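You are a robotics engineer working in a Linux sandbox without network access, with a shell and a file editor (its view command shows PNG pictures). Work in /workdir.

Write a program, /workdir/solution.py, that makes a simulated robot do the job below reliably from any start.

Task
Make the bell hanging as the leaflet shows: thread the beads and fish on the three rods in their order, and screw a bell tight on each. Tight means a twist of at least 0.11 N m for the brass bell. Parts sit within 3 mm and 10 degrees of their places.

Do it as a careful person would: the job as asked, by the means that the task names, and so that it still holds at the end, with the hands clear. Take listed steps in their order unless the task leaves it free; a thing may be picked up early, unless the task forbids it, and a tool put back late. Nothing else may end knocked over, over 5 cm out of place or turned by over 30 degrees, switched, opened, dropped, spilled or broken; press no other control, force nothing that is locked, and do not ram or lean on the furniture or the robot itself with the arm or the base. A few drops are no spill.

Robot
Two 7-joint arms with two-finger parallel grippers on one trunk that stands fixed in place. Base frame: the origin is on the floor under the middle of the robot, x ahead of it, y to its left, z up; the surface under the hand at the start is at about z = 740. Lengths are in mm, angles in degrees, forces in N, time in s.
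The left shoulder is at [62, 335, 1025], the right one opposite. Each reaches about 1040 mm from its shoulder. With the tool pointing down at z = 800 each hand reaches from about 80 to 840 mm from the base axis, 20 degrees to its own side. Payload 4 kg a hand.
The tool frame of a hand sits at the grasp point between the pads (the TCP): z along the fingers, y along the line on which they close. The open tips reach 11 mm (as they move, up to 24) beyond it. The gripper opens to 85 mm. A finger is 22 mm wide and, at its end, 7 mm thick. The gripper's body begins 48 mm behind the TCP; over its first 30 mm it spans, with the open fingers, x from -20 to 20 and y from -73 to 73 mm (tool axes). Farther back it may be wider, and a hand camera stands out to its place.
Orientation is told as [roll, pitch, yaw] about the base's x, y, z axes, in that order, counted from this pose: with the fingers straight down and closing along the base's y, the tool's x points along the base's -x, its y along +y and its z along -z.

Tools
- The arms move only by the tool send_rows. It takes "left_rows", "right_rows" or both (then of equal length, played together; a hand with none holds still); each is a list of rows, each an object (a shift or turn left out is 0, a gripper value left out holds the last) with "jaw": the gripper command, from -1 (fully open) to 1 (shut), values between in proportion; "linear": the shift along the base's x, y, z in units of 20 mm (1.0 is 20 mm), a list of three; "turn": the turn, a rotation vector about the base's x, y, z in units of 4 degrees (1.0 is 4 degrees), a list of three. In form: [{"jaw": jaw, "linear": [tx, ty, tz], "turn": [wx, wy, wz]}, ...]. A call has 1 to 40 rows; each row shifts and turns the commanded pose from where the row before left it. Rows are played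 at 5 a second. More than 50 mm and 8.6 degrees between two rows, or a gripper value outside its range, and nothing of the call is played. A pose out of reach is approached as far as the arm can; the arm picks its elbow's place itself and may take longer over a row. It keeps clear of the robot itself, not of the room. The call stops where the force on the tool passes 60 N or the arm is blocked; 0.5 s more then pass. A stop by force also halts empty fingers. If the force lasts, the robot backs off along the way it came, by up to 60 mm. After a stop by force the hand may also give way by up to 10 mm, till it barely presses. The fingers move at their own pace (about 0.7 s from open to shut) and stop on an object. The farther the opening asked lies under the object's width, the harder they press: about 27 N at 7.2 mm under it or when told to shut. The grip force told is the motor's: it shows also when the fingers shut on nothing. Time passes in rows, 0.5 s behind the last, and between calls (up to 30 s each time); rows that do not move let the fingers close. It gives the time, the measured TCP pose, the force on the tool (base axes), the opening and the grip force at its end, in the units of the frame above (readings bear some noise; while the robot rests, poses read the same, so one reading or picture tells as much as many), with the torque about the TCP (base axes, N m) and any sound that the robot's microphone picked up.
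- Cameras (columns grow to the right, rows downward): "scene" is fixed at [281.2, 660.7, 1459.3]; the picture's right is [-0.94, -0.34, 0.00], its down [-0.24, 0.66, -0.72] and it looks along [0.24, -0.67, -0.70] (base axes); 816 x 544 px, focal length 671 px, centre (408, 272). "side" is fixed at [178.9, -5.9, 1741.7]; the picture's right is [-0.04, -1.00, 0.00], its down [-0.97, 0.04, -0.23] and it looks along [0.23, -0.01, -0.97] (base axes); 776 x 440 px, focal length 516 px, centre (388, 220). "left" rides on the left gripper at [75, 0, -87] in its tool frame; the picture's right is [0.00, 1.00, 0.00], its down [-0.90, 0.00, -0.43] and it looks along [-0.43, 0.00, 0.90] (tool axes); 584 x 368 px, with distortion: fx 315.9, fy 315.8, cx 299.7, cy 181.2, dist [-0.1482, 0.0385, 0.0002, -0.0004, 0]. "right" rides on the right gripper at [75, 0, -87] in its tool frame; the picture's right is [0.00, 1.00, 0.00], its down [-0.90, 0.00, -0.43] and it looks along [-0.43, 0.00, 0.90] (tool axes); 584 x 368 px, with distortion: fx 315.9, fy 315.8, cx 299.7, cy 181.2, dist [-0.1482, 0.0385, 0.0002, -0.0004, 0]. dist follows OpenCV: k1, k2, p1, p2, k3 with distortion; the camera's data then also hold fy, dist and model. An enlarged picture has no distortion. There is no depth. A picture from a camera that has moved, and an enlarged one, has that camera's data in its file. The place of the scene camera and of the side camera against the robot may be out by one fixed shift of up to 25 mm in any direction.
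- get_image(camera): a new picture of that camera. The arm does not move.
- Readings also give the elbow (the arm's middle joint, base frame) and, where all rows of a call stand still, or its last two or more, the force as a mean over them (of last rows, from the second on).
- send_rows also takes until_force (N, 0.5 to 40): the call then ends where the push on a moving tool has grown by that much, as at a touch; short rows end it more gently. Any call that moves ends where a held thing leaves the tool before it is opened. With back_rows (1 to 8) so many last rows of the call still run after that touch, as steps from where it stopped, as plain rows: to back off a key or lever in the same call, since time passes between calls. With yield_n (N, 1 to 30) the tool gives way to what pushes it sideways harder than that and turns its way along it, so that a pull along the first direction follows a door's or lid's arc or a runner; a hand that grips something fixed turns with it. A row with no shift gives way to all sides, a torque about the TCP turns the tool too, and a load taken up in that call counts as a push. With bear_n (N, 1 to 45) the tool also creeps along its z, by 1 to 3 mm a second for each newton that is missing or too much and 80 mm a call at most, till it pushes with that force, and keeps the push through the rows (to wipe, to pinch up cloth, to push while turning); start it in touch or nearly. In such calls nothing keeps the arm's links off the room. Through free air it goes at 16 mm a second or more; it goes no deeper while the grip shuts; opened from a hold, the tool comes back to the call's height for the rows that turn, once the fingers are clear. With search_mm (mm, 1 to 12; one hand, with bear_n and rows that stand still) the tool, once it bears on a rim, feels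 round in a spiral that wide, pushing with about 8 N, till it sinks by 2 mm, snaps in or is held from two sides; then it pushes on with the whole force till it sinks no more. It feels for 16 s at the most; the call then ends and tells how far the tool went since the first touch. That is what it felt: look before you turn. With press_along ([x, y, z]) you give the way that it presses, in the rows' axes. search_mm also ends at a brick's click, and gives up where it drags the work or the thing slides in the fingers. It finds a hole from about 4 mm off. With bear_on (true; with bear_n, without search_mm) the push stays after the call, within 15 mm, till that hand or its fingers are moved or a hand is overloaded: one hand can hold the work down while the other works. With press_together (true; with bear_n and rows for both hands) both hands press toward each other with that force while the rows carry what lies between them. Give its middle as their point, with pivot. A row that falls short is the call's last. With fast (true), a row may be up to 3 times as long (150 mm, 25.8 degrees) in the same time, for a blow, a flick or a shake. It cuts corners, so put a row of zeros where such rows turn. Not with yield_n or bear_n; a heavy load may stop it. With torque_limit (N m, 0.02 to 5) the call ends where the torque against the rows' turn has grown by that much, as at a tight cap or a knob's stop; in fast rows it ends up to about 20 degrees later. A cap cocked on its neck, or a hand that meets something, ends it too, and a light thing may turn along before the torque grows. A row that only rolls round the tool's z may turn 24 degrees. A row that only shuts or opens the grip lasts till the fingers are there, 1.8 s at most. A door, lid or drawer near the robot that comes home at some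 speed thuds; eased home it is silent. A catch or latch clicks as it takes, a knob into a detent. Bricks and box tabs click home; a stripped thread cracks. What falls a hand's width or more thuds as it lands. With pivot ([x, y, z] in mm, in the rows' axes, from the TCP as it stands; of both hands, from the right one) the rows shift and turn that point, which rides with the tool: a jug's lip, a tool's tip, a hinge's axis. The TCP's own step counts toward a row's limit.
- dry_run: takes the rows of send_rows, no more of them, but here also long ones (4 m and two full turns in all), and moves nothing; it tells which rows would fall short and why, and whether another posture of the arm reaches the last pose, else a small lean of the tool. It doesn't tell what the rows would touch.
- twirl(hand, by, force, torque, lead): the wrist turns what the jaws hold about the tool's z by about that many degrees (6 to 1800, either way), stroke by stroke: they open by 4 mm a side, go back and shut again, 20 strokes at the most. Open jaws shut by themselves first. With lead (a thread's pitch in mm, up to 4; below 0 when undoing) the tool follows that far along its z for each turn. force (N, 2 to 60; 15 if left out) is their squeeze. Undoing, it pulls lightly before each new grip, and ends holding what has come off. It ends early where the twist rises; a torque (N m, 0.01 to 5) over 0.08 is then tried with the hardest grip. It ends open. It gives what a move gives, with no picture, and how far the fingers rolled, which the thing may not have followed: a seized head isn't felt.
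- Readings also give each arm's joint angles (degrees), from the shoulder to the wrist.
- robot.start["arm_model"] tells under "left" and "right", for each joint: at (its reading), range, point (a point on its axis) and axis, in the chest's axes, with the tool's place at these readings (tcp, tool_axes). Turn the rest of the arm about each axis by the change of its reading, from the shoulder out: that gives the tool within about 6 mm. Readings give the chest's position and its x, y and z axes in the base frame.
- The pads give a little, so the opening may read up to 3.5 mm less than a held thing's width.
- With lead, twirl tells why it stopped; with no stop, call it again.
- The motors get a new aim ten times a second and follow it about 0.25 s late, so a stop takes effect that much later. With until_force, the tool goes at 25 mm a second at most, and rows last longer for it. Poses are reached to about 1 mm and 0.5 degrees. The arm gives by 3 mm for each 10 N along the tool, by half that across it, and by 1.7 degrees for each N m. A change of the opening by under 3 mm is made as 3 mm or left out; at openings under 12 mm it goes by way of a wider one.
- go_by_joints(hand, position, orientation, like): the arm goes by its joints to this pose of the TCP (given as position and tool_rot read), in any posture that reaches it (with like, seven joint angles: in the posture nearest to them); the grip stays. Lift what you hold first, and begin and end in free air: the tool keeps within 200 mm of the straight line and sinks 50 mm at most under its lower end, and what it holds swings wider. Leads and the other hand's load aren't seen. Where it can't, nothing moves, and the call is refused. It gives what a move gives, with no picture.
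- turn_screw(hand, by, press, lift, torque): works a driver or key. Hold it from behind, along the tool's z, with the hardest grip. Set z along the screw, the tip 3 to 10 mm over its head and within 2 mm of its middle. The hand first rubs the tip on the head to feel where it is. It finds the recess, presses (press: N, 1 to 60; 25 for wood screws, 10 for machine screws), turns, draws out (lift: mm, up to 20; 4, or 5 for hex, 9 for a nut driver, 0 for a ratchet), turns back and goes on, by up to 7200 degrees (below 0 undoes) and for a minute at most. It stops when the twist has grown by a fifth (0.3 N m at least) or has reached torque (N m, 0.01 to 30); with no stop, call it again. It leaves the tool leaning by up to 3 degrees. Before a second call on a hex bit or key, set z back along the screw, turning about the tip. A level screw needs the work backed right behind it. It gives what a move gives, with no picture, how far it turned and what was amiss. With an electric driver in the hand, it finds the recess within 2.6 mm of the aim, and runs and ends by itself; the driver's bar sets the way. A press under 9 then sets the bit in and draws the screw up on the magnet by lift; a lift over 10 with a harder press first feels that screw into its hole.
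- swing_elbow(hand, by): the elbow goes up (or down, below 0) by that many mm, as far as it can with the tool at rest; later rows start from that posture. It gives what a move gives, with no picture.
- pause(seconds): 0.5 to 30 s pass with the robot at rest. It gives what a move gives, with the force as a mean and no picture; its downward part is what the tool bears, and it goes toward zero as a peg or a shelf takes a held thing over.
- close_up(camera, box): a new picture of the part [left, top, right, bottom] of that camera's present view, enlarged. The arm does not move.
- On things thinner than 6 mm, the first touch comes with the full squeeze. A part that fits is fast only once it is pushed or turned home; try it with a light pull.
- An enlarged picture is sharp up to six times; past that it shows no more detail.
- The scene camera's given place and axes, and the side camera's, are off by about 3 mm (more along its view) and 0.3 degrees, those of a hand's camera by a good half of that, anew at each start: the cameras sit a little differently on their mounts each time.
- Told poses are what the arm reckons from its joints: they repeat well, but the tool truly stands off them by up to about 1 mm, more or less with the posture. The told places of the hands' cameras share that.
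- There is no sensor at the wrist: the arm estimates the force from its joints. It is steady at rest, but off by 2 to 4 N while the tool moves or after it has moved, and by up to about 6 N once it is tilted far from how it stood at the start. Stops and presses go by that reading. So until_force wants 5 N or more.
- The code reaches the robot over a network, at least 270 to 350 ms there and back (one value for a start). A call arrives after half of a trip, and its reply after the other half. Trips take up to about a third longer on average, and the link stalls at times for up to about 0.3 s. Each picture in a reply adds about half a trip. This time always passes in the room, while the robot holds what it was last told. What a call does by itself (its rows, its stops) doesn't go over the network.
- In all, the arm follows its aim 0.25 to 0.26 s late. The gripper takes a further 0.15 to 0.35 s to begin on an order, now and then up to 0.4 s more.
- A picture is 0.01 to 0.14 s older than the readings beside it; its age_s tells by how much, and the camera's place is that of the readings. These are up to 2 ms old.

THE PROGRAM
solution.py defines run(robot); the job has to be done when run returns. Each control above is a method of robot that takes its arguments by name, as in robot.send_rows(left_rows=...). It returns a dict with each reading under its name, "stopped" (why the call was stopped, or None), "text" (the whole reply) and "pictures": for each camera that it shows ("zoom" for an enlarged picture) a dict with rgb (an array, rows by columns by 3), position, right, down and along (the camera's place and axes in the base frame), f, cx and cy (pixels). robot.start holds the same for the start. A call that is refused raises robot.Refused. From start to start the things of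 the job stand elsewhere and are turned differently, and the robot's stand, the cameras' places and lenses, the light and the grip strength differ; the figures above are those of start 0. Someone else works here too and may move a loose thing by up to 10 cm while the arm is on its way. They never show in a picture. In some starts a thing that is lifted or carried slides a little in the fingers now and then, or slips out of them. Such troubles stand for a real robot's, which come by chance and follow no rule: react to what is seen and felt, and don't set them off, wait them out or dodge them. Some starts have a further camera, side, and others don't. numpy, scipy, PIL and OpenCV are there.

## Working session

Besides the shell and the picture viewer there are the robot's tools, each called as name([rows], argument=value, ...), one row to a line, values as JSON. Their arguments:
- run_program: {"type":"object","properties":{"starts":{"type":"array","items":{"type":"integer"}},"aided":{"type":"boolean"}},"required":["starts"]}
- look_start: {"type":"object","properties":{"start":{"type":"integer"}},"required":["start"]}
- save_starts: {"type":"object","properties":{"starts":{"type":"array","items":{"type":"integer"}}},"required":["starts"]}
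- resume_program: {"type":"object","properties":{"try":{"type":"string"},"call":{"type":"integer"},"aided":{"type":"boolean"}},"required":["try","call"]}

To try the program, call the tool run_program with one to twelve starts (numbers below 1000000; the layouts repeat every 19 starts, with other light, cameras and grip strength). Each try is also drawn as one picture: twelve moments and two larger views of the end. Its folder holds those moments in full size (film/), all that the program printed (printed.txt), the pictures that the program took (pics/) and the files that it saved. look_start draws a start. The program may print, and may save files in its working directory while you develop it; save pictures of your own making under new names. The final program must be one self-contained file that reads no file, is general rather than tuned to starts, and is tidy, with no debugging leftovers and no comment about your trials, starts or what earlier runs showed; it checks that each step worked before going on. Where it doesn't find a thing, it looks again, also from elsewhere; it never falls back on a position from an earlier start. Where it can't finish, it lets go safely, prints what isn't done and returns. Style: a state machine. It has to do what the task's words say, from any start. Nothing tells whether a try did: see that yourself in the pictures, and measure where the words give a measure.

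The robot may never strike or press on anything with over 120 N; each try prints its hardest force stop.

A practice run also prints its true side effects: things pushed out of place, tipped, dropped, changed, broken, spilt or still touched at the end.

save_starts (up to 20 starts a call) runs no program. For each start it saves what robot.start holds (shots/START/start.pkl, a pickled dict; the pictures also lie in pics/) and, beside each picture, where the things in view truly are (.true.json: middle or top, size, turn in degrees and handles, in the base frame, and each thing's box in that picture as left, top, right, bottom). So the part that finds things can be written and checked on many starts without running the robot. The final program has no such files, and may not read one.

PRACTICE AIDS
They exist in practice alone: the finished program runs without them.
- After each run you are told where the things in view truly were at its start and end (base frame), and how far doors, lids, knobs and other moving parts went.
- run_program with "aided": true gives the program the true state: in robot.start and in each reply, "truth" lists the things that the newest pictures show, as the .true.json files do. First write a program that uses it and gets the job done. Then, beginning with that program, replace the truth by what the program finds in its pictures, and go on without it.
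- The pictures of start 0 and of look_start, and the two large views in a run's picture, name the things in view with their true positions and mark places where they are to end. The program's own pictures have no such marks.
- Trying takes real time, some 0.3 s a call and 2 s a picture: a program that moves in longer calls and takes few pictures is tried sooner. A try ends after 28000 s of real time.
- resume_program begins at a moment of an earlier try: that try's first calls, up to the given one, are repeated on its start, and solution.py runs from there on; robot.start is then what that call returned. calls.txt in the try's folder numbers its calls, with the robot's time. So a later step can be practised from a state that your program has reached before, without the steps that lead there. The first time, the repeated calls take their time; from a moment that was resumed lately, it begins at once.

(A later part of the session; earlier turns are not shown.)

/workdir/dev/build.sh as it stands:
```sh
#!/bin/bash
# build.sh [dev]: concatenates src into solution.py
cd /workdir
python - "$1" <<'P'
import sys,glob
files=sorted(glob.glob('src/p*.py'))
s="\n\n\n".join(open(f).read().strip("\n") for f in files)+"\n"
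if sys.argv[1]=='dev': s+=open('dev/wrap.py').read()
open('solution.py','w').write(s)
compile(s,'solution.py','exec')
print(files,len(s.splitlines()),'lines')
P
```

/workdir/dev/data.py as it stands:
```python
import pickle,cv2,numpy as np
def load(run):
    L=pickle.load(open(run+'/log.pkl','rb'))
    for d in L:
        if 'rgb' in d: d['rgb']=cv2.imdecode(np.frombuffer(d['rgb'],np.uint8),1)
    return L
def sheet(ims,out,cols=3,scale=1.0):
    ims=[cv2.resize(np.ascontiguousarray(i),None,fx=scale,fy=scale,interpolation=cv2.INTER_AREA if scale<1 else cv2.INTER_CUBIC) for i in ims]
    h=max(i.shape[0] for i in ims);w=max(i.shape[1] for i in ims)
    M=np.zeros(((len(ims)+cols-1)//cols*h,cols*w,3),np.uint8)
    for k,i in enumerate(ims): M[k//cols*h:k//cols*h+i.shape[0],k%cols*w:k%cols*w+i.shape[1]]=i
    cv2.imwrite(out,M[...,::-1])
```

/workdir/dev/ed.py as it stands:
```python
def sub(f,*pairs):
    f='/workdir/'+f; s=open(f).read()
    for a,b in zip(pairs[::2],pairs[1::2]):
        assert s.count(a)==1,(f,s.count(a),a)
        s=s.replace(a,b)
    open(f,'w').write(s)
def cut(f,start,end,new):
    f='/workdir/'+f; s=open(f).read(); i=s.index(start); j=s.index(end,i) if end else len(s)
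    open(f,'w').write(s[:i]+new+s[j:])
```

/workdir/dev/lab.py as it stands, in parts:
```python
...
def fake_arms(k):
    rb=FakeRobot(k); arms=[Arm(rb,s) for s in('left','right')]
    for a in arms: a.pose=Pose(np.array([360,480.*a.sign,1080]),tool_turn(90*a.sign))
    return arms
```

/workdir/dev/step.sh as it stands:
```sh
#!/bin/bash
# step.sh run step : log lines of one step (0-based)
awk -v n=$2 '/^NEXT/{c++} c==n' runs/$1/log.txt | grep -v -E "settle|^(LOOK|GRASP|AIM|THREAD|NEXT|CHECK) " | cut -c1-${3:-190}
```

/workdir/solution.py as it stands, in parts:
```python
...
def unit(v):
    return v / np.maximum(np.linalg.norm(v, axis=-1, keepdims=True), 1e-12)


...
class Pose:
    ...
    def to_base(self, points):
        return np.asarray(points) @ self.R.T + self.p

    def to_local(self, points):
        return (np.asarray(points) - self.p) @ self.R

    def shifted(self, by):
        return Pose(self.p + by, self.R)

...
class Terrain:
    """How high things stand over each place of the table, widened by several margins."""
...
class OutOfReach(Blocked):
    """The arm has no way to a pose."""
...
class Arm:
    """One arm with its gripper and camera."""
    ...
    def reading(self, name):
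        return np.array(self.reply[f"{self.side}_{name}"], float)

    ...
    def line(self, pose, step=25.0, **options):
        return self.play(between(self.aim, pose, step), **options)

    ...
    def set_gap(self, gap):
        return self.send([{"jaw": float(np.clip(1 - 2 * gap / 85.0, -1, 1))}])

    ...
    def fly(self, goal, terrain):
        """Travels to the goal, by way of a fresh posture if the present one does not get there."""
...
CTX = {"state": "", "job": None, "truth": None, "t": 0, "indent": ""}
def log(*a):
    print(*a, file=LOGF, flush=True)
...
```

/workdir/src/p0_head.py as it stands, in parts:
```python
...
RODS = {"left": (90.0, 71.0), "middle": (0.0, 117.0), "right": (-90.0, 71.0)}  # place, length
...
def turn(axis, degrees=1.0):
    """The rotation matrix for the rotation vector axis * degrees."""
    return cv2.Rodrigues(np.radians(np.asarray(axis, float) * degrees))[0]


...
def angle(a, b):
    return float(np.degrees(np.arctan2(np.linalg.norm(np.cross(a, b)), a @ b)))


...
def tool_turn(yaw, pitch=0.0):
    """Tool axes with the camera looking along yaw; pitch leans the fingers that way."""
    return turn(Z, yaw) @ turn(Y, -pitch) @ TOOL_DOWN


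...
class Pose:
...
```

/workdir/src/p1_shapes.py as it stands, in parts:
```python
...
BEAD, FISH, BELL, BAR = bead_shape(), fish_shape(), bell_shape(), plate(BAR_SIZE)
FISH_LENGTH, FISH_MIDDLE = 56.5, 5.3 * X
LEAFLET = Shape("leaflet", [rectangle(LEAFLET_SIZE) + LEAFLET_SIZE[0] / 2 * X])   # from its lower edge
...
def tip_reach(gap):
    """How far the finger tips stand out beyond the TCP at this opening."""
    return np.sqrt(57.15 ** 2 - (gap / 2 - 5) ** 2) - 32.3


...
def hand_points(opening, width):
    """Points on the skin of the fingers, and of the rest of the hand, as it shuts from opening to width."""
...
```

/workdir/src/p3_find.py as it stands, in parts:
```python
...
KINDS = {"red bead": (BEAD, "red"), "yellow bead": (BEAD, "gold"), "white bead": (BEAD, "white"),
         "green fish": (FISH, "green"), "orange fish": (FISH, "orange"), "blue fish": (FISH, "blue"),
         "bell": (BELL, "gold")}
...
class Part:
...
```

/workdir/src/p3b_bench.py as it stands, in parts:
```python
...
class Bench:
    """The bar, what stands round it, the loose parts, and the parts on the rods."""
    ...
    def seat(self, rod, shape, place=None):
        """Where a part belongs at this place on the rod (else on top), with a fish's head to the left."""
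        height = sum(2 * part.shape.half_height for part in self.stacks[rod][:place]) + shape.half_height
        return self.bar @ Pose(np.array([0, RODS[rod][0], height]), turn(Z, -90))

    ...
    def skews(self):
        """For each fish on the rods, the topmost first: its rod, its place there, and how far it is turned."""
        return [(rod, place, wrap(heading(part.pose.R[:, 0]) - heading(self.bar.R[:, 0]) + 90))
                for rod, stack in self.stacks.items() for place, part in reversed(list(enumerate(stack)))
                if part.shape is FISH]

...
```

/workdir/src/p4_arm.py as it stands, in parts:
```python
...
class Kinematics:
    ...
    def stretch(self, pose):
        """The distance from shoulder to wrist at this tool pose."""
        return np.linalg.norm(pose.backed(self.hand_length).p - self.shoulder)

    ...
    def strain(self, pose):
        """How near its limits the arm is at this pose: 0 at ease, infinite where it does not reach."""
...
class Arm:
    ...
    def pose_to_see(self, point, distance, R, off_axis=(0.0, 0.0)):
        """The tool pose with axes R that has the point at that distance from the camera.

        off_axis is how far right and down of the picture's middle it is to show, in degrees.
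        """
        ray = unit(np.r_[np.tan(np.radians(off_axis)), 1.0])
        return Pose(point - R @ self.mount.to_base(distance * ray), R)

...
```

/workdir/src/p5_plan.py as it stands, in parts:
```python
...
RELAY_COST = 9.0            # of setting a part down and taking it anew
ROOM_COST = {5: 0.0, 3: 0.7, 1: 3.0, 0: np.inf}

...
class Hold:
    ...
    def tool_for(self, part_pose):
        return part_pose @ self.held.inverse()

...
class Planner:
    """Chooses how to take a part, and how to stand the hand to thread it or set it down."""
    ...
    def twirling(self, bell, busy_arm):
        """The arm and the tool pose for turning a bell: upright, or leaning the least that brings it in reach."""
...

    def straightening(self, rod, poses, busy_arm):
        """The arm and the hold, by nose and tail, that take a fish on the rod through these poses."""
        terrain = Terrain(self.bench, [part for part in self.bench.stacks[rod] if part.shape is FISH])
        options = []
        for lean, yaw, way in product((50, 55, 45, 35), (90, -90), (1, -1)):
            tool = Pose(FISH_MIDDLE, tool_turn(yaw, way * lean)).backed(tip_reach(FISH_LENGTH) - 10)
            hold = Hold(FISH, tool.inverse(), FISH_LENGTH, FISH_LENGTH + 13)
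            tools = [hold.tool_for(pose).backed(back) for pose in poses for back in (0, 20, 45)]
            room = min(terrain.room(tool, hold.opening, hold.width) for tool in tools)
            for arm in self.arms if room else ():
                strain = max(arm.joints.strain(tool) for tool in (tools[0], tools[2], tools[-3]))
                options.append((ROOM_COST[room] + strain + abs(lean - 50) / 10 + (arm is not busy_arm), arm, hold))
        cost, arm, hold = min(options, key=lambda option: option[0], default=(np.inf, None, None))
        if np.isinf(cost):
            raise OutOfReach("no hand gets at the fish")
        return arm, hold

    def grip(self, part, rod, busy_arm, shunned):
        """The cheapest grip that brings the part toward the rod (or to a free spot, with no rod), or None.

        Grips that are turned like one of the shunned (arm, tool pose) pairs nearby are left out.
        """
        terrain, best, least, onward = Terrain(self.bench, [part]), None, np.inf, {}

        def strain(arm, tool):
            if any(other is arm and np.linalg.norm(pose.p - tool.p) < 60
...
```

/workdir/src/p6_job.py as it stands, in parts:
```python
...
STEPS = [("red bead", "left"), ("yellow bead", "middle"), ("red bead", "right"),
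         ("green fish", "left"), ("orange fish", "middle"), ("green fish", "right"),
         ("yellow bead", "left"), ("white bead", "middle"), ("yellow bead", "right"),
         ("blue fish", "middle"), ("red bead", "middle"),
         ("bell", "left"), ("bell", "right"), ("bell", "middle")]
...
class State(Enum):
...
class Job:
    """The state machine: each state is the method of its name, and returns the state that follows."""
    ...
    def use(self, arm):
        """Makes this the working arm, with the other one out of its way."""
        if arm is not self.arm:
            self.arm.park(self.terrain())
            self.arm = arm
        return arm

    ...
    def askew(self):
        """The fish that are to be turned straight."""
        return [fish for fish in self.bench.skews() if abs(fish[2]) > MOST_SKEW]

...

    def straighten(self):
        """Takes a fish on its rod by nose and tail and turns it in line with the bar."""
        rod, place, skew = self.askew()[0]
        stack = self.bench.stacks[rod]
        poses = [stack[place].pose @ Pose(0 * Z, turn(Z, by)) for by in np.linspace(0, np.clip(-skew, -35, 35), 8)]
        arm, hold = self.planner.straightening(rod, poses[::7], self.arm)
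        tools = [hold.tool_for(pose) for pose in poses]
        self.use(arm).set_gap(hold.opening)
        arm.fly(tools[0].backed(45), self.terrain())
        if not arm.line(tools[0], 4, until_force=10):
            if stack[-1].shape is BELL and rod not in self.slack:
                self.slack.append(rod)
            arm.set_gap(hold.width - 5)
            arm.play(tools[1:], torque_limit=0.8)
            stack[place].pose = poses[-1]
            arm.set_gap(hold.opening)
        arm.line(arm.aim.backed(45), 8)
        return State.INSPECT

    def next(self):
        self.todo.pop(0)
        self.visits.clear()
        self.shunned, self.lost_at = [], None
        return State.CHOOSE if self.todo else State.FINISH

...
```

```bash
cd /workdir; cat > /tmp/t11.py <<'E'
exec(open('/workdir/dev/lab.py').read())
arms=fake_arms(0)
for bx,by in ((450,10),(450,110),(500,-40),(550,160),(700,10)):
    b=Bench(Pose(np.array([bx,by,777.]))); b.mat=Pose(np.array([bx-35,by,748.])); P=Planner(b,arms)
    for k,rod in STEPS: b.stacks[rod].append(Part(k,b.seat(rod,KINDS[k][0])))
    o=''; t0=time.time()
    for rod,place,sk in b.skews():
        for d in (12,-30):
            s=b.seat(rod,FISH,place)
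            try:
                a,h=P.straightening(rod,[s@Pose(0*Z,turn(Z,d)),s],arms[0]); t=h.tool_for(s)
                o+=f" {rod[0]}{place}:{a.side[0]}{angle(t.R[:,2],-Z):.0f}{'f' if t.R[0,2]>0 else 'b'}{'U' if t.R[2,0]>0 else 'D'}"
            except OutOfReach: o+=f' {rod[0]}{place}:NONE'
    print(bx,by,o,f'{(time.time()-t0)/8:.1f}s')
    for rod in RODS:
        a,t=P.twirling(b.stacks[rod][-1],arms[0]); print('    ',rod,a.side,round(angle(t.R[:,2],-Z),1),round(a.joints.span-a.joints.stretch(t),1),end='')
    print([[np.isfinite(a.joints.strain(a.pose_to_see(b.bar.p+55*Z,290,tool_turn(0,p),(0,-10)))) for p in(30,20,10)] for a in arms])
E
python /tmp/t11.py
```

```text
450 10  l1:l45bD l1:r50fD m3:l45bD m3:NONE m1:NONE m1:NONE r1:l50fD r1:r45bD 0.1s
     left left 0.0 253.9     middle left 0.0 188.4     right left 0.0 144.6[[np.True_, np.True_, np.True_], [np.True_, np.True_, np.True_]]
450 110  l1:l45bD l1:r50fD m3:l45bD m3:NONE m1:NONE m1:NONE r1:l50fD r1:r45bD 0.1s
     left left 0.0 294.0     middle left 0.0 241.3     right left 0.0 210.1[[np.True_, np.True_, np.True_], [np.True_, np.True_, np.True_]]
500 -40  l1:NONE l1:r50fD m3:NONE m3:NONE m1:NONE m1:NONE r1:l50fD r1:r45bD 0.1s
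     left left 0.0 188.3     middle left 0.0 122.6     right left 0.0 76.3[[np.True_, np.True_, np.True_], [np.True_, np.True_, np.True_]]
550 160  l1:NONE l1:l45fU m3:NONE m3:NONE m1:NONE m1:NONE r1:l50fD r1:NONE 0.1s
     left left 0.0 214.3     middle left 0.0 177.0     right left 0.0 156.9[[np.True_, np.True_, np.True_], [np.True_, np.True_, np.True_]]
700 10  l1:NONE l1:l45fU m3:NONE m3:NONE m1:NONE m1:NONE r1:l50fD r1:NONE 0.1s
     left left 0.0 36.4     middle left 3.5 8.4     right right 0.0 25.5[[np.True_, np.True_, np.True_], [np.True_, np.True_, np.True_]]
```

```bash
cd /workdir; python - <<'E'
exec(open('dev/ed.py').read())
cut('src/p5_plan.py','    def straightening(self','    def grip(self','''    def straightening(self, rod, pose, busy_arm):
        """The arm, and its tool poses before and at the touch, that lay both finger tips on a fish's side.

        The fish, on this rod, is to end at that pose.
        """
        terrain, options = Terrain(self.bench, self.bench.stacks[rod]), []
        for lean, side, camera in product((55, 45), (1, -1), (1, -1)):
            R = tool_turn(90 * side * camera, camera * lean)
            edge = R @ [-11 * camera, 0, tip_reach(STRAIGHTEDGE)]
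            tools = [pose @ Pose(FISH_MIDDLE - side * (FISH.width / 2 + away) * Y - edge, R) for away in (30, 0)]
            room = min(terrain.room(tool, STRAIGHTEDGE, STRAIGHTEDGE) for tool in tools)
            for arm in self.arms if room else ():
                cost = ROOM_COST[room] + max(map(arm.joints.strain, tools)) + (55 - lean) / 10 + (arm is not busy_arm)
                options.append((cost, arm, tools))
        cost, arm, tools = min(options, key=lambda option: option[0], default=(np.inf, None, None))
        if np.isinf(cost):
            raise OutOfReach("no hand gets at the fish")
        return arm, *tools

''')
sub('src/p5_plan.py','''ROOM_COST = {''','''STRAIGHTEDGE = 35.0         # the opening at which the finger tips meet a fish's head and tail
ROOM_COST = {''')
cut('src/p6_job.py','    def straighten(self','    def next(self','''    def straighten(self):
        """Pushes a fish on its rod in line with the bar, with both finger tips as a straightedge."""
        rod, place, skew = self.askew()[0]
        stack = self.bench.stacks[rod]
        pose = stack[place].pose @ Pose(0 * Z, turn(Z, np.clip(-skew, -40, 40)))
        arm, before, touching = self.planner.straightening(rod, pose, self.arm)
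        self.use(arm).set_gap(STRAIGHTEDGE)
        arm.fly(before, self.terrain())
        if stack[-1].shape is BELL and rod not in self.slack:
            self.slack.append(rod)
        deeper = 0.4 * self.visits[State.STRAIGHTEN] * unit(touching.p - before.p)
        arm.line(touching.shifted(deeper), 2, until_force=8)
        stack[place].pose = pose
        arm.line(before, 8)
        return State.INSPECT

''')
sub('src/p1_shapes.py','56.5, 5.3 * X','56.5, 5.5 * X')
s=open('/tmp/t11.py').read()
s=s.replace("a,h=P.straightening(rod,[s@Pose(0*Z,turn(Z,d)),s],arms[0]); t=h.tool_for(s)","a,t0_,t=P.straightening(rod,s@Pose(0*Z,turn(Z,d)),arms[0]); e=s.to_local(t.to_base(hand_points(35,35)[0])); o+=f'[{np.abs(e[:,1]).min():.0f},{e[np.abs(e[:,1]).argmin(),2]:.0f}]' if d==0 else ''").replace("(12,-30)","(0,-20)")
open('/tmp/t11.py','w').write(s)
E
python /tmp/t11.py | grep -v "^   "
cat > dev/hook_skew.py <<'E'

# ---- test hook: at the first final inspection, knock every fish askew
_insp = Job.inspect
def truth_now(tag):
    r = CTX["job"].arm.reply; b = CTX["job"].bench.bar.p
    T = [(t["name"][:3], t["centre"], t["yaw"], t["tilt"]) for t in r.get("truth", []) if t["name"].split()[-1] in ("fish", "bar")]
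    log("    TRUTH", tag, T)
def _insp2(s):
    r = _insp(s)
    if len(s.todo) == 1 and not CTX.get("skewed"):
        CTX["skewed"] = True; CTX["state"] = "hook"
        for (rod, place, _), d in zip(s.bench.skews(), (14, -12, 18, -25)):
            try:
                arm, before, touching = s.planner.straightening(rod, s.bench.seat(rod, FISH, place) @ Pose(0 * Z, turn(Z, d)), s.arm)
                s.use(arm).set_gap(STRAIGHTEDGE); arm.fly(before, s.terrain()); F = arm.reading("ft_force")
                st = arm.line(touching, 2, until_force=8); log("    hook", rod, place, d, arm.side, st, arm.pose.p - touching.p, arm.reading("ft_force") - F); truth_now("touch")
                arm.line(before, 8); truth_now("after")
            except Blocked as e: log("    hook failed", e)
        s.visits.clear()
        return State.INSPECT
    return r
Job.inspect = _insp2
_tw = Arm.twirl
def _tw2(s, *a):
    r = _tw(s, *a); truth_now("twirl"); return r
Arm.twirl = _tw2
E
dev/build.sh dev; cat dev/hook_skew.py >> solution.py
```

```text
450 10 [7,0] l1:r45fD l1:r55fD[7,0] m3:l45fD m3:r55fD[7,0] m1:l45fD m1:r55fD[7,0] r1:l45fD r1:l55fD 0.1s
450 110 [7,0] l1:l45bD l1:r55fD[7,0] m3:r45fD m3:r55fD[7,0] m1:r45fD m1:r55fD[7,0] r1:l45fD r1:r55fD 0.1s
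500 -40 [7,0] l1:l55fD l1:r55fD[7,0] m3:l55fD m3:r55fD[7,0] m1:l55fD m1:r55fD[7,0] r1:l55fD r1:l55fD 0.1s
550 160 [7,0] l1:r55fD l1:r55fD[7,0] m3:r55fD m3:r55fD[7,0] m1:r55fD m1:r55fD[7,0] r1:l55fD r1:r55fD 0.1s
700 10 [7,0] l1:l55fD l1:l55fU[7,0] m3:l55fD m3:l55fU[7,0] m1:l55fD m1:l55fU[7,0] r1:l55fD r1:l55fD 0.1s
['src/p0_head.py', 'src/p1_shapes.py', 'src/p2_vision.py', 'src/p3_find.py', 'src/p3b_bench.py', 'src/p4_arm.py', 'src/p5_plan.py', 'src/p6_job.py'] 2072 lines
```

run_program(starts=[58,48,54,59,61,65], aided=true)

```text
start 58: the program ran to its end; ended at 2245 s after 974 calls; force stops 0; side effects: bh bell on the floor; picture: runs/018_start58/film.png
truly, at the start (base frame, mm): red barrel bead middle [570.0, -195.0, 756.0], turned -90.0 degrees; green fish middle [586.0, -79.0, 762.0], turned -150.0 degrees; yellow barrel bead middle [625.0, 72.0, 756.0], turned -69.0 degrees; yellow barrel bead middle [630.0, -205.0, 756.0], turned -90.0 degrees; orange fish middle [689.0, 222.0, 772.0], turned -13.0 degrees; white barrel bead middle [573.0, -157.0, 756.0], turned -26.0 degrees; blue fish middle [563.0, 77.0, 762.0], turned 118.0 degrees; red barrel bead middle [565.0, 137.0, 756.0], turned 31.0 degrees; red barrel bead middle [524.0, -74.0, 756.0], turned 141.0 degrees; green fish middle [503.0, 199.0, 762.0], turned 114.0 degrees; yellow barrel bead middle [682.0, 361.0, 751.0], turned 150.0 degrees; brass bell middle [672.0, -167.0, 768.0], turned 85.0 degrees; brass bell middle [554.0, -239.0, 768.0], turned -177.0 degrees; brass bell middle [829.0, -12.0, 768.0], turned -83.0 degrees; bell peg strip middle [665.0, -280.0, 757.0], turned -90.0 degrees; fish peg strip middle [665.0, 210.0, 763.0], turned -90.0 degrees
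truly, at the end (base frame, mm): 
Not done: the bell on the middle rod.
t=2245 13:check>search 13:search>choose 13:choose>search 13:search>choose 13:choose>search 13:search>choose 13:choose>search 13:search>choose 13:choose>search 13:search>choose 13:choose>search 13:search>choose 13:choose>search 13:search>choose 13:choose>search 13:search>choose 13:choose>search 13:search>choose 13:choose>search 13:search>choose 13:choose>search 13:search>choose 13:choose>search 13:search>
skews [0, 0, 0, 0]

start 48: the program ran to its end; ended at 1734 s after 778 calls; force stops 0; side effects: none; picture: runs/018_start48/film.png
truly, at the start (base frame, mm): red barrel bead middle [485.0, 27.0, 756.0], turned 96.0 degrees; green fish middle [370.0, 444.0, 762.0], turned 86.0 degrees; yellow barrel bead middle [381.0, 182.0, 756.0], turned 78.0 degrees; yellow barrel bead middle [529.0, -45.0, 756.0], turned -145.0 degrees; orange fish middle [313.0, 117.0, 747.0], turned 146.0 degrees; white barrel bead middle [476.0, -15.0, 756.0], turned 86.0 degrees; blue fish middle [367.0, 354.0, 765.0], turned 42.0 degrees; red barrel bead middle [434.0, 212.0, 756.0], turned 93.0 degrees; red barrel bead middle [403.0, -192.0, 748.0], turned 112.0 degrees; green fish middle [478.0, 288.0, 762.0], turned 42.0 degrees; yellow barrel bead middle [350.0, 256.0, 756.0], turned 0.0 degrees; brass bell middle [428.0, 27.0, 768.0], turned 153.0 degrees; brass bell middle [515.0, -130.0, 778.0], turned -90.0 degrees; brass bell middle [562.0, -79.0, 764.0], turned 20.0 degrees; fish peg strip middle [515.0, 360.0, 763.0], turned -90.0 degrees; hanging bar middle [550.0, 160.0, 825.0], turned -90.0 degrees
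truly, at the end (base frame, mm): red barrel bead middle [551.0, 72.0, 785.0], turned 88.0 degrees; green fish middle [551.0, 66.0, 808.0], turned -89.0 degrees; yellow barrel bead middle [550.0, 162.0, 785.0], turned 68.0 degrees; yellow barrel bead middle [551.0, 72.0, 831.0], turned -147.0 degrees; orange fish middle [551.0, 157.0, 808.0], turned -85.0 degrees; white barrel bead middle [550.0, 162.0, 831.0], turned 93.0 degrees; blue fish middle [551.0, 156.0, 854.0], turned -89.0 degrees; red barrel bead middle [550.0, 252.0, 785.0], turned 126.0 degrees; green fish middle [550.0, 246.0, 808.0], turned -90.0 degrees; yellow barrel bead middle [550.0, 252.0, 831.0], turned 17.0 degrees; brass bell middle [550.0, 252.0, 860.0], turned 121.0 degrees; brass bell middle [550.0, 72.0, 860.0], turned -118.0 degrees; brass bell middle [550.0, 162.0, 906.0], turned -48.0 degrees; fish peg strip middle [515.0, 360.0, 763.0], turned -90.0 degrees
t=1733 0:grasp>look 0:look>choose 4:aim>set_down 4:aim>set_down 4:aim!Dropped 4:search>choose 13:aim>set_down 13:inspect>straighten 13:inspect>straighten 13:inspect>tighten
skews [0, 0, 4, 1]

start 54: the program ran to its end; ended at 1002 s after 605 calls; force stops 0; side effects: none; picture: runs/018_start54/film.png
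truly, at the start (base frame, mm): red barrel bead middle [333.0, -179.0, 756.0], turned -65.0 degrees; green fish middle [565.0, 260.0, 762.0], turned -162.0 degrees; yellow barrel bead middle [339.0, 278.0, 756.0], turned -117.0 degrees; yellow barrel bead middle [376.0, -179.0, 756.0], turned 84.0 degrees; orange fish middle [563.0, 71.0, 762.0], turned -145.0 degrees; white barrel bead middle [400.0, -136.0, 756.0], turned -15.0 degrees; blue fish middle [343.0, 92.0, 762.0], turned -146.0 degrees; red barrel bead middle [568.0, 374.0, 750.0], turned -14.0 degrees; red barrel bead middle [276.0, -232.0, 756.0], turned -12.0 degrees; green fish middle [335.0, 3.0, 762.0], turned 132.0 degrees; yellow barrel bead middle [534.0, -3.0, 756.0], turned -61.0 degrees; brass bell middle [325.0, -275.0, 778.0], turned 35.0 degrees; brass bell middle [415.0, -280.0, 778.0], turned -90.0 degrees; brass bell middle [348.0, -84.0, 768.0], turned -112.0 degrees; hanging bar middle [450.0, 10.0, 825.0], turned -90.0 degrees; bar holder middle [450.0, 10.0, 758.0], turned -90.0 degrees
truly, at the end (base frame, mm): red barrel bead middle [465.0, 104.0, 785.0], turned -37.0 degrees; green fish middle [447.0, -80.0, 808.0], turned -100.0 degrees; yellow barrel bead middle [465.0, 105.0, 831.0], turned -130.0 degrees; yellow barrel bead middle [448.0, -74.0, 831.0], turned 59.0 degrees; orange fish middle [457.0, 9.0, 808.0], turned -94.0 degrees; white barrel bead middle [457.0, 15.0, 831.0], turned -34.0 degrees; blue fish middle [457.0, 10.0, 854.0], turned -86.0 degrees; red barrel bead middle [457.0, 15.0, 877.0], turned -96.0 degrees; red barrel bead middle [448.0, -75.0, 785.0], turned -18.0 degrees; green fish middle [465.0, 98.0, 808.0], turned -88.0 degrees; yellow barrel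 bead middle [457.0, 14.0, 785.0], turned -58.0 degrees; brass bell middle [325.0, -275.0, 778.0], turned 35.0 degrees; brass bell middle [415.0, -280.0, 778.0], turned -90.0 degrees; brass bell middle [465.0, 104.0, 862.0], turned -154.0 degrees; bell peg strip middle [415.0, -280.0, 757.0], turned -90.0 degrees; fish peg strip middle [415.0, 210.0, 763.0], turned -90.0 degrees
Not done: the bell on the left rod.
Not done: the bell on the right rod.
Not done: the bell on the middle rod.
Not done: the bell on the left rod is not tight.
t=1002 10:aim>set_down 11:tighten>tighten 11:tighten!Blocked 11:recover>tighten 11:tighten!Blocked 11:recover>tighten 11:tighten!Blocked 11:recover>tighten 11:tighten!Blocked 11:recover>tighten 11:tighten!Blocked 11:recover>tighten 11:tighten!Blocked 11:recover>tighten 11:tighten!Blocked 11:recover>tighten 11:tighten!Blocked 11:recover>tighten 11:tighten!Blocked 11:recover>tighten 11:tighten!Blocked 11:r
skews [0, 0, 0, 0]

start 59: the program ran to its end; ended at 939 s after 439 calls; force stops 0; side effects: none; picture: runs/018_start59/film.png
truly, at the start (base frame, mm): red barrel bead middle [320.0, -71.0, 756.0], turned -118.0 degrees; green fish middle [283.0, 143.0, 762.0], turned -153.0 degrees; yellow barrel bead middle [531.0, 99.0, 756.0], turned 31.0 degrees; yellow barrel bead middle [372.0, -148.0, 756.0], turned 89.0 degrees; orange fish middle [349.0, 166.0, 762.0], turned -88.0 degrees; white barrel bead middle [330.0, -141.0, 756.0], turned -161.0 degrees; blue fish middle [344.0, 31.0, 762.0], turned -147.0 degrees; red barrel bead middle [530.0, 363.0, 756.0], turned -4.0 degrees; red barrel bead middle [264.0, 45.0, 756.0], turned -128.0 degrees; green fish middle [570.0, 221.0, 762.0], turned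 169.0 degrees; yellow barrel bead middle [286.0, 345.0, 756.0], turned 152.0 degrees; brass bell middle [323.0, -219.0, 778.0], turned -109.0 degrees; brass bell middle [417.0, -194.0, 768.0], turned 149.0 degrees; brass bell middle [609.0, 87.0, 755.0], turned -113.0 degrees; hanging bar middle [450.0, 60.0, 825.0], turned -90.0 degrees; bell peg strip middle [415.0, -230.0, 757.0], turned -90.0 degrees
truly, at the end (base frame, mm): red barrel bead middle [320.0, -71.0, 756.0], turned -118.0 degrees; green fish middle [283.0, 143.0, 762.0], turned -153.0 degrees; yellow barrel bead middle [531.0, 99.0, 756.0], turned 31.0 degrees; yellow barrel bead middle [372.0, -148.0, 756.0], turned 89.0 degrees; orange fish middle [349.0, 166.0, 762.0], turned -88.0 degrees; white barrel bead middle [330.0, -141.0, 756.0], turned -161.0 degrees; blue fish middle [344.0, 31.0, 762.0], turned -147.0 degrees; red barrel bead middle [530.0, 363.0, 756.0], turned -4.0 degrees; red barrel bead middle [264.0, 45.0, 756.0], turned -128.0 degrees; green fish middle [570.0, 221.0, 762.0], turned 169.0 degrees; yellow barrel bead middle [286.0, 345.0, 756.0], turned 152.0 degrees; brass bell middle [323.0, -219.0, 778.0], turned -109.0 degrees; brass bell middle [417.0, -194.0, 768.0], turned 149.0 degrees; brass bell middle [609.0, 87.0, 755.0], turned -113.0 degrees; fish peg strip middle [415.0, 260.0, 763.0], turned -90.0 degrees; bell peg strip middle [415.0, -230.0, 757.0], turned -90.0 degrees
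Not done: the red bead on the left rod.
Not done: the yellow bead on the middle rod.
Not done: the red bead on the right rod.
Not done: the green fish on the left rod.
Not done: the orange fish on the middle rod.
Not done: the green fish on the right rod.
Not done: the yellow bead on the left rod.
Not done: the white bead on the middle rod.
Not done: the yellow bead on the right rod.
Not done: the blue fish on the middle rod.
Not done: the red bead on the middle rod.
Not done: the bell on the left rod.
Not done: the bell on the right rod.
Not done: the bell on the middle rod.
t=939 0:survey>survey 0:survey>survey 0:survey>survey 0:survey>survey 0:survey>survey 0:survey>survey 0:survey>survey 0:survey>survey 0:survey>survey 0:survey>survey 0:survey>survey 0:survey>survey
skews []

start 61: the program ran to its end; ended at 1672 s after 779 calls; force stops 0; side effects: none; picture: runs/018_start61/film.png
truly, at the start (base frame, mm): red barrel bead middle [377.0, -160.0, 756.0], turned 115.0 degrees; green fish middle [474.0, 319.0, 747.0], turned -9.0 degrees; yellow barrel bead middle [543.0, 228.0, 756.0], turned 80.0 degrees; yellow barrel bead middle [445.0, -185.0, 756.0], turned 4.0 degrees; orange fish middle [426.0, 120.0, 769.0], turned -96.0 degrees; white barrel bead middle [371.0, -227.0, 756.0], turned 58.0 degrees; blue fish middle [350.0, -23.0, 762.0], turned 134.0 degrees; red barrel bead middle [301.0, 112.0, 756.0], turned 121.0 degrees; red barrel bead middle [624.0, -160.0, 756.0], turned -98.0 degrees; green fish middle [369.0, 77.0, 762.0], turned 3.0 degrees; yellow barrel bead middle [433.0, 243.0, 756.0], turned -114.0 degrees; brass bell middle [411.0, -311.0, 778.0], turned -91.0 degrees; brass bell middle [481.0, -305.0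, 778.0], turned -156.0 degrees; brass bell middle [609.0, -372.0, 768.0], turned 106.0 degrees; bell peg strip middle [465.0, -330.0, 757.0], turned -90.0 degrees; hanging bar middle [500.0, -40.0, 825.0], turned -90.0 degrees
truly, at the end (base frame, mm): red barrel bead middle [503.0, -50.0, 877.0], turned 86.0 degrees; green fish middle [501.0, -145.0, 808.0], turned -85.0 degrees; yellow barrel bead middle [506.0, 41.0, 831.0], turned 66.0 degrees; yellow barrel bead middle [503.0, -50.0, 785.0], turned -8.0 degrees; orange fish middle [503.0, -56.0, 808.0], turned -97.0 degrees; white barrel bead middle [503.0, -50.0, 831.0], turned 58.0 degrees; blue fish middle [502.0, -56.0, 854.0], turned -97.0 degrees; red barrel bead middle [506.0, 41.0, 785.0], turned 116.0 degrees; red barrel bead middle [500.0, -139.0, 785.0], turned -101.0 degrees; green fish middle [506.0, 35.0, 808.0], turned -95.0 degrees; yellow barrel bead middle [500.0, -139.0, 831.0], turned -118.0 degrees; brass bell middle [500.0, -140.0, 860.0], turned 120.0 degrees; brass bell middle [506.0, 40.0, 860.0], turned -173.0 degrees; brass bell middle [503.0, -50.0, 906.0], turned 101.0 degrees; bell peg strip middle [465.0, -330.0, 757.0], turned -90.0 degrees
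t=1672 5:aim>set_down 12:aim>aim 12:aim>find_bar 12:find_bar>aim 12:aim>aim 12:aim>find_bar 12:find_bar>aim 13:inspect>straighten 13:inspect>straighten 13:inspect>straighten 13:inspect>straighten 13:inspect>straighten 13:inspect>straighten 13:inspect>straighten 13:inspect>tighten
skews [-4, -7, -6, 7]

start 65: the program ran to its end; ended at 1685 s after 765 calls; force stops 0; side effects: none; picture: runs/018_start65/film.png
truly, at the start (base frame, mm): red barrel bead middle [362.0, -139.0, 756.0], turned 65.0 degrees; green fish middle [285.0, 153.0, 759.0], turned -173.0 degrees; yellow barrel bead middle [374.0, -16.0, 756.0], turned -114.0 degrees; yellow barrel bead middle [401.0, -160.0, 756.0], turned 85.0 degrees; orange fish middle [312.0, 32.0, 762.0], turned -61.0 degrees; white barrel bead middle [395.0, -203.0, 756.0], turned -76.0 degrees; blue fish middle [288.0, 288.0, 760.0], turned -153.0 degrees; red barrel bead middle [372.0, 275.0, 756.0], turned -161.0 degrees; red barrel bead middle [545.0, -220.0, 756.0], turned -141.0 degrees; green fish middle [449.0, 188.0, 772.0], turned -20.0 degrees; yellow barrel bead middle [430.0, 76.0, 756.0], turned 170.0 degrees; brass bell middle [413.0, -266.0, 778.0], turned 158.0 degrees; brass bell middle [475.0, -343.0, 756.0], turned 10.0 degrees; brass bell middle [420.0, -82.0, 768.0], turned -68.0 degrees; hanging bar middle [500.0, 10.0, 825.0], turned -90.0 degrees; fish peg strip middle [465.0, 210.0, 763.0], turned -90.0 degrees
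truly, at the end (base frame, mm): red barrel bead middle [507.0, 3.0, 877.0], turned 71.0 degrees; green fish middle [498.0, -92.0, 808.0], turned -95.0 degrees; yellow barrel bead middle [515.0, 93.0, 831.0], turned -105.0 degrees; yellow barrel bead middle [498.0, -86.0, 831.0], turned 90.0 degrees; orange fish middle [507.0, -3.0, 808.0], turned -93.0 degrees; white barrel bead middle [507.0, 3.0, 831.0], turned -73.0 degrees; blue fish middle [507.0, -3.0, 854.0], turned -89.0 degrees; red barrel bead middle [516.0, 93.0, 785.0], turned -177.0 degrees; red barrel bead middle [498.0, -86.0, 785.0], turned -119.0 degrees; green fish middle [514.0, 87.0, 808.0], turned -97.0 degrees; yellow barrel bead middle [507.0, 3.0, 785.0], turned 176.0 degrees; brass bell middle [497.0, -87.0, 860.0], turned 131.0 degrees; brass bell middle [507.0, 3.0, 906.0], turned -137.0 degrees; brass bell middle [516.0, 92.0, 860.0], turned -100.0 degrees; bell peg strip middle [465.0, -280.0, 757.0], turned -90.0 degrees; fish peg strip middle [465.0, 210.0, 763.0], turned -90.0 degrees
t=1684 5:thread>aim 13:aim>set_down 13:inspect>straighten 13:inspect>straighten 13:inspect>straighten 13:inspect>straighten 13:inspect>straighten 13:inspect>straighten 13:inspect>straighten 13:inspect>tighten
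skews [-1, 8, 3, 2]
```

```bash
cd /workdir; dev/step.sh 018_start54 11 230 | head -40
```

```text
CHOOSE #451 t=741 ('bell', 'left')
    bell [347.9 -84.1 768.6] tilt 4 yaw 5 sh 0.56  -> right left cost 0.3 lean 4 yaw -100 slant 0 w 33+11 cpu 0.3
    bell [348.  -83.5 768.9] tilt 1 yaw -3 sh 0.82 | true d=[-0.   0.5  0.9] yaw -112.0 tilt 0 -> right left cost 0.1 lean 1 yaw -93 slant 0 w 33+11 cpu 1.9
    fit v105 bell [348.1 -83.  769.2] tilt 1 yaw -3 sh 0.81 moved [0.1 0.5 0.3] | true d=[0.1 1.  1.2] yaw -112.0 tilt 0
    hold v107 gap 32.5 held [ 0.8 -0.2 20.3] d [ 0.8 -0.2 -3.3] dturn [ 0.3 -2.  -0. ] slant 2 sh 0.76 | true d=[-0.   1.4  1.9] yaw -116.0 tilt 0
    rod left [450.6  99.2 848.1] d [0.1 0.1 0.1]
    descent ok depth 3.2 lat(tool) [ 0.8 -0. ] F [0.7 2.8 4.5]
    fit v108 bell [450.5  98.7 864.2] tilt 0 yaw -89 sh 0.91 moved [-0.1  1.4  1.2] | true d=[0.5 0.7 1.2] yaw -116.0 tilt 0
TIGHTEN #481 t=783 
    stop twirl #489 None [450.8  98.6 878.6] [ 1.9  1.  -0.4] {'fingers rolled': 380.0, 'strokes': 3} 
    TRUTH twirl [('gre', [450.0, -87.0, 808.0], -90.0, 0), ('ora', [451.0, 3.0, 808.0], -90.0, 0), ('blu', [450.0, 3.0, 854.0], -90.0, 0), ('gre', [451.0, 93.0, 808.0], -90.0, 0), ('han', [450.0, 8.0, 825.0], -90.0, 0)]
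    stop twirl #491 the grip shut on nothing [447.   97.5 874.6] [ 0.2  1.4 -0.1] {'fingers rolled': 0.0, 'strokes': 0} 
    TRUTH twirl [('gre', [452.0, -82.0, 810.0], -97.0, 5), ('ora', [461.0, 7.0, 810.0], -95.0, 5), ('blu', [465.0, 6.0, 855.0], -97.0, 5), ('gre', [469.0, 96.0, 810.0], -94.0, 5), ('han', [462.0, 12.0, 827.0], -95.0, 5)]
    !! tighten -> TIGHTEN
TIGHTEN #493 t=842 
    stop send_rows #501 stopped in row 4 (right hand): the force on the tool changed by as much as was asked; the commanded pose now l [454.5  97.7 902.6] [ 0.1 -0.2  2.9] {} 
    EXC Blocked the hand met something over the bell
RECOVER #501 t=854 
    !! recover -> TIGHTEN
TIGHTEN #503 t=857 
    stop send_rows #511 stopped in row 4 (right hand): the force on the tool changed by as much as was asked; the commanded pose now l [455.7  97.8 902. ] [0.9 0.2 4.4] {} 
    EXC Blocked the hand met something over the bell
RECOVER #511 t=868 
    !! recover -> TIGHTEN
TIGHTEN #513 t=871 
    stop send_rows #521 stopped in row 4 (right hand): the force on the tool changed by as much as was asked; the commanded pose now l [455.1  97.6 901.8] [0.3 0.7 3. ] {} 
    EXC Blocked the hand met something over the bell
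RECOVER #521 t=881 
    !! recover -> TIGHTEN
TIGHTEN #523 t=884 
    stop send_rows #531 stopped in row 5 (right hand): the force on the tool changed by as much as was asked; the commanded pose now l [456.8  97.6 900.5] [0.7 0.4 2.9] {} 
    EXC Blocked the hand met something over the bell
RECOVER #531 t=895 
    !! recover -> TIGHTEN
TIGHTEN #533 t=898 
    stop send_rows #541 stopped in row 5 (right hand): the force on the tool changed by as much as was asked; the commanded pose now l [455.5  97.6 901.5] [0.9 0.3 3.2] {} 
    EXC Blocked the hand met something over the bell
RECOVER #541 t=909 
    !! recover -> TIGHTEN
TIGHTEN #543 t=912 
```

```bash
cd /workdir; dev/step.sh 018_start61 11 200 | head -30; echo; dev/step.sh 018_start61 12 200 | head -24
```

```text
CHOOSE #455 t=745 ('bell', 'left')
    bell [ 481.8 -305.2  778.2] tilt 1 yaw 4 sh 0.65  -> right left cost 0.1 lean 1 yaw -101 slant 0 w 33+11 cpu 0.6
    bell [ 481.6 -305.2  777.6] tilt 1 yaw 6 sh 0.71 | true d=[ 0.6 -0.2 -0.4] yaw -156.0 tilt 0 -> right left cost 0.1 lean 1 yaw -99 slant 0 w 33+11 cpu 2.8
    fit v105 bell [ 481.5 -304.9  778.1] tilt 0 yaw 6 sh 0.78 moved [-0.1  0.3  0.5] | true d=[0.5 0.1 0.1] yaw -156.0 tilt 0
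    hold v107 gap 33.2 held [ 0.5 -0.2 22.3] d [ 0.5 -0.2 -1.3] dturn [ 0.4 -0.1 -0. ] slant 0 sh 0.80 | true d=[0.5 1.2 0.9] yaw -152.0 tilt 1
    rod left [500.3  49.7 848.2] d [0.1 0.2 0.2]
    descent ok depth 3.8 lat(tool) [-0.3  0.3] F [1.  3.1 0.9]
    fit v108 bell [500.3  49.  864.1] tilt 0 yaw -89 sh 0.93 moved [-0.3  1.2  1.1] | true d=[0.3 0.  1.1] yaw -152.0 tilt 0
TIGHTEN #485 t=789 
    stop twirl #493 None [501.5  48.5 878.1] [-1.   1.3  0.7] {'fingers rolled': 380.0, 'strokes': 3} 
    TRUTH twirl [('gre', [499.0, -137.0, 808.0], -91.0, 0), ('ora', [500.0, -47.0, 808.0], -95.0, 0), ('blu', [500.0, -48.0, 854.0], -90.0, 0), ('gre', [501.0, 42.0, 808.0], -90.0, 0), ('han', [500.0,
    stop twirl #495 None [507.8  45.3 875.1] [ 0.7  0.4 -0.2] {'fingers rolled': 380.0, 'strokes': 4} 
    TRUTH twirl [('gre', [500.0, -140.0, 808.0], -89.0, 0), ('ora', [502.0, -50.0, 808.0], -97.0, 0), ('blu', [502.0, -50.0, 854.0], -95.0, 0), ('gre', [507.0, 40.0, 808.0], -97.0, 0), ('han', [503.0,
    stop twirl #497 None [506.9  45.7 874.8] [ 0.4  0.7 -0.3] {'fingers rolled': 380.0, 'strokes': 3} 
    TRUTH twirl [('gre', [499.0, -142.0, 808.0], -89.0, 0), ('ora', [502.0, -51.0, 808.0], -97.0, 0), ('blu', [502.0, -52.0, 854.0], -96.0, 0), ('gre', [507.0, 38.0, 808.0], -97.0, 0), ('han', [503.0,
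    stop twirl #500 the twist at the wrist rose to the torque asked for [508.2  41.7 872.5] [ 0.   2.5 -0.4] {'fingers rolled': 302.0, 'strokes': 4} 
    TRUTH twirl [('gre', [500.0, -143.0, 808.0], -85.0, 0), ('ora', [501.0, -53.0, 808.0], -98.0, 0), ('blu', [501.0, -53.0, 854.0], -98.0, 0), ('gre', [506.0, 37.0, 808.0], -95.0, 0), ('han', [502.0,

CHOOSE #502 t=962 ('bell', 'right')
    bell [ 411.5 -311.5  776.6] tilt 1 yaw 0 sh 0.67  -> right right cost 0.1 lean 1 yaw 105 slant 0 w 33+11 cpu 0.5
    bell [ 411.9 -310.7  777.6] tilt 2 yaw -1 sh 0.81 | true d=[ 0.9  0.3 -0.4] yaw -91.0 tilt 0 -> right right cost 0.1 lean 2 yaw 104 slant 0 w 33+11 cpu 1.8
    fit v112 bell [ 411.7 -310.8  778.2] tilt 1 yaw -1 sh 0.84 moved [-0.2 -0.1  0.6] | true d=[0.7 0.2 0.2] yaw -91.0 tilt 0
    hold v114 gap 32.0 held [ 0.4  0.  22.6] d [ 0.4  0.  -1.1] dturn [-0.6  0.4 -0. ] slant 1 sh 0.84 | true d=[ 0.7 -0.9  1.3] yaw -100.0 tilt 1
    rod right None d None
    !! aim -> AIM
    hold v116 gap 32.0 held [ 0.5  0.1 22.5] d [ 0.1  0.  -0.1] dturn [-0.1  0.1 -0. ] slant 1 sh 0.84 | true d=[ 0.3 -1.4  1.4] yaw -100.0 tilt 0
    rod right None d None
    !! aim -> FIND_BAR
FIND_BAR #526 t=994 
    !! find_bar -> AIM
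    hold v119 gap 32.0 held [ 0.5  0.1 22.6] d [-0.  0.  0.] dturn [-0.   0.2 -0. ] slant 1 sh 0.73 | true d=[-0.6 -0.1  0.9] yaw 136.0 tilt 0
    rod right None d None
    !! aim -> AIM
    hold v121 gap 32.0 held [ 0.4  0.1 22.6] d [-0. -0.  0.] dturn [ 0. -0. -0.] slant 1 sh 0.74 | true d=[-0.6 -0.   1.1] yaw 136.0 tilt 0
    rod right None d None
    !! aim -> FIND_BAR
FIND_BAR #538 t=1015 
    !! find_bar -> AIM
    hold v124 gap 32.0 held [ 0.2  0.  20.1] d [-0.3 -0.1 -2.5] dturn [0.2 0.  0. ] slant 1 sh 0.72 | true d=[-0.2  0.3  0.2] yaw 136.0 tilt 1
    rod right [ 497.6 -137.2  848.1] d [2.7 0.2 0.1]
    descent ok depth 4.3 lat(tool) [-0.2 -0.3] F [0.4 0.5 3.3]
    fit v125 bell [ 497.9 -137.7  864.1] tilt 0 yaw -95 sh 0.80 moved [-0.3  0.   1.1] | true d=[-0.1  0.3  1.1] yaw 136.0 tilt 0
```

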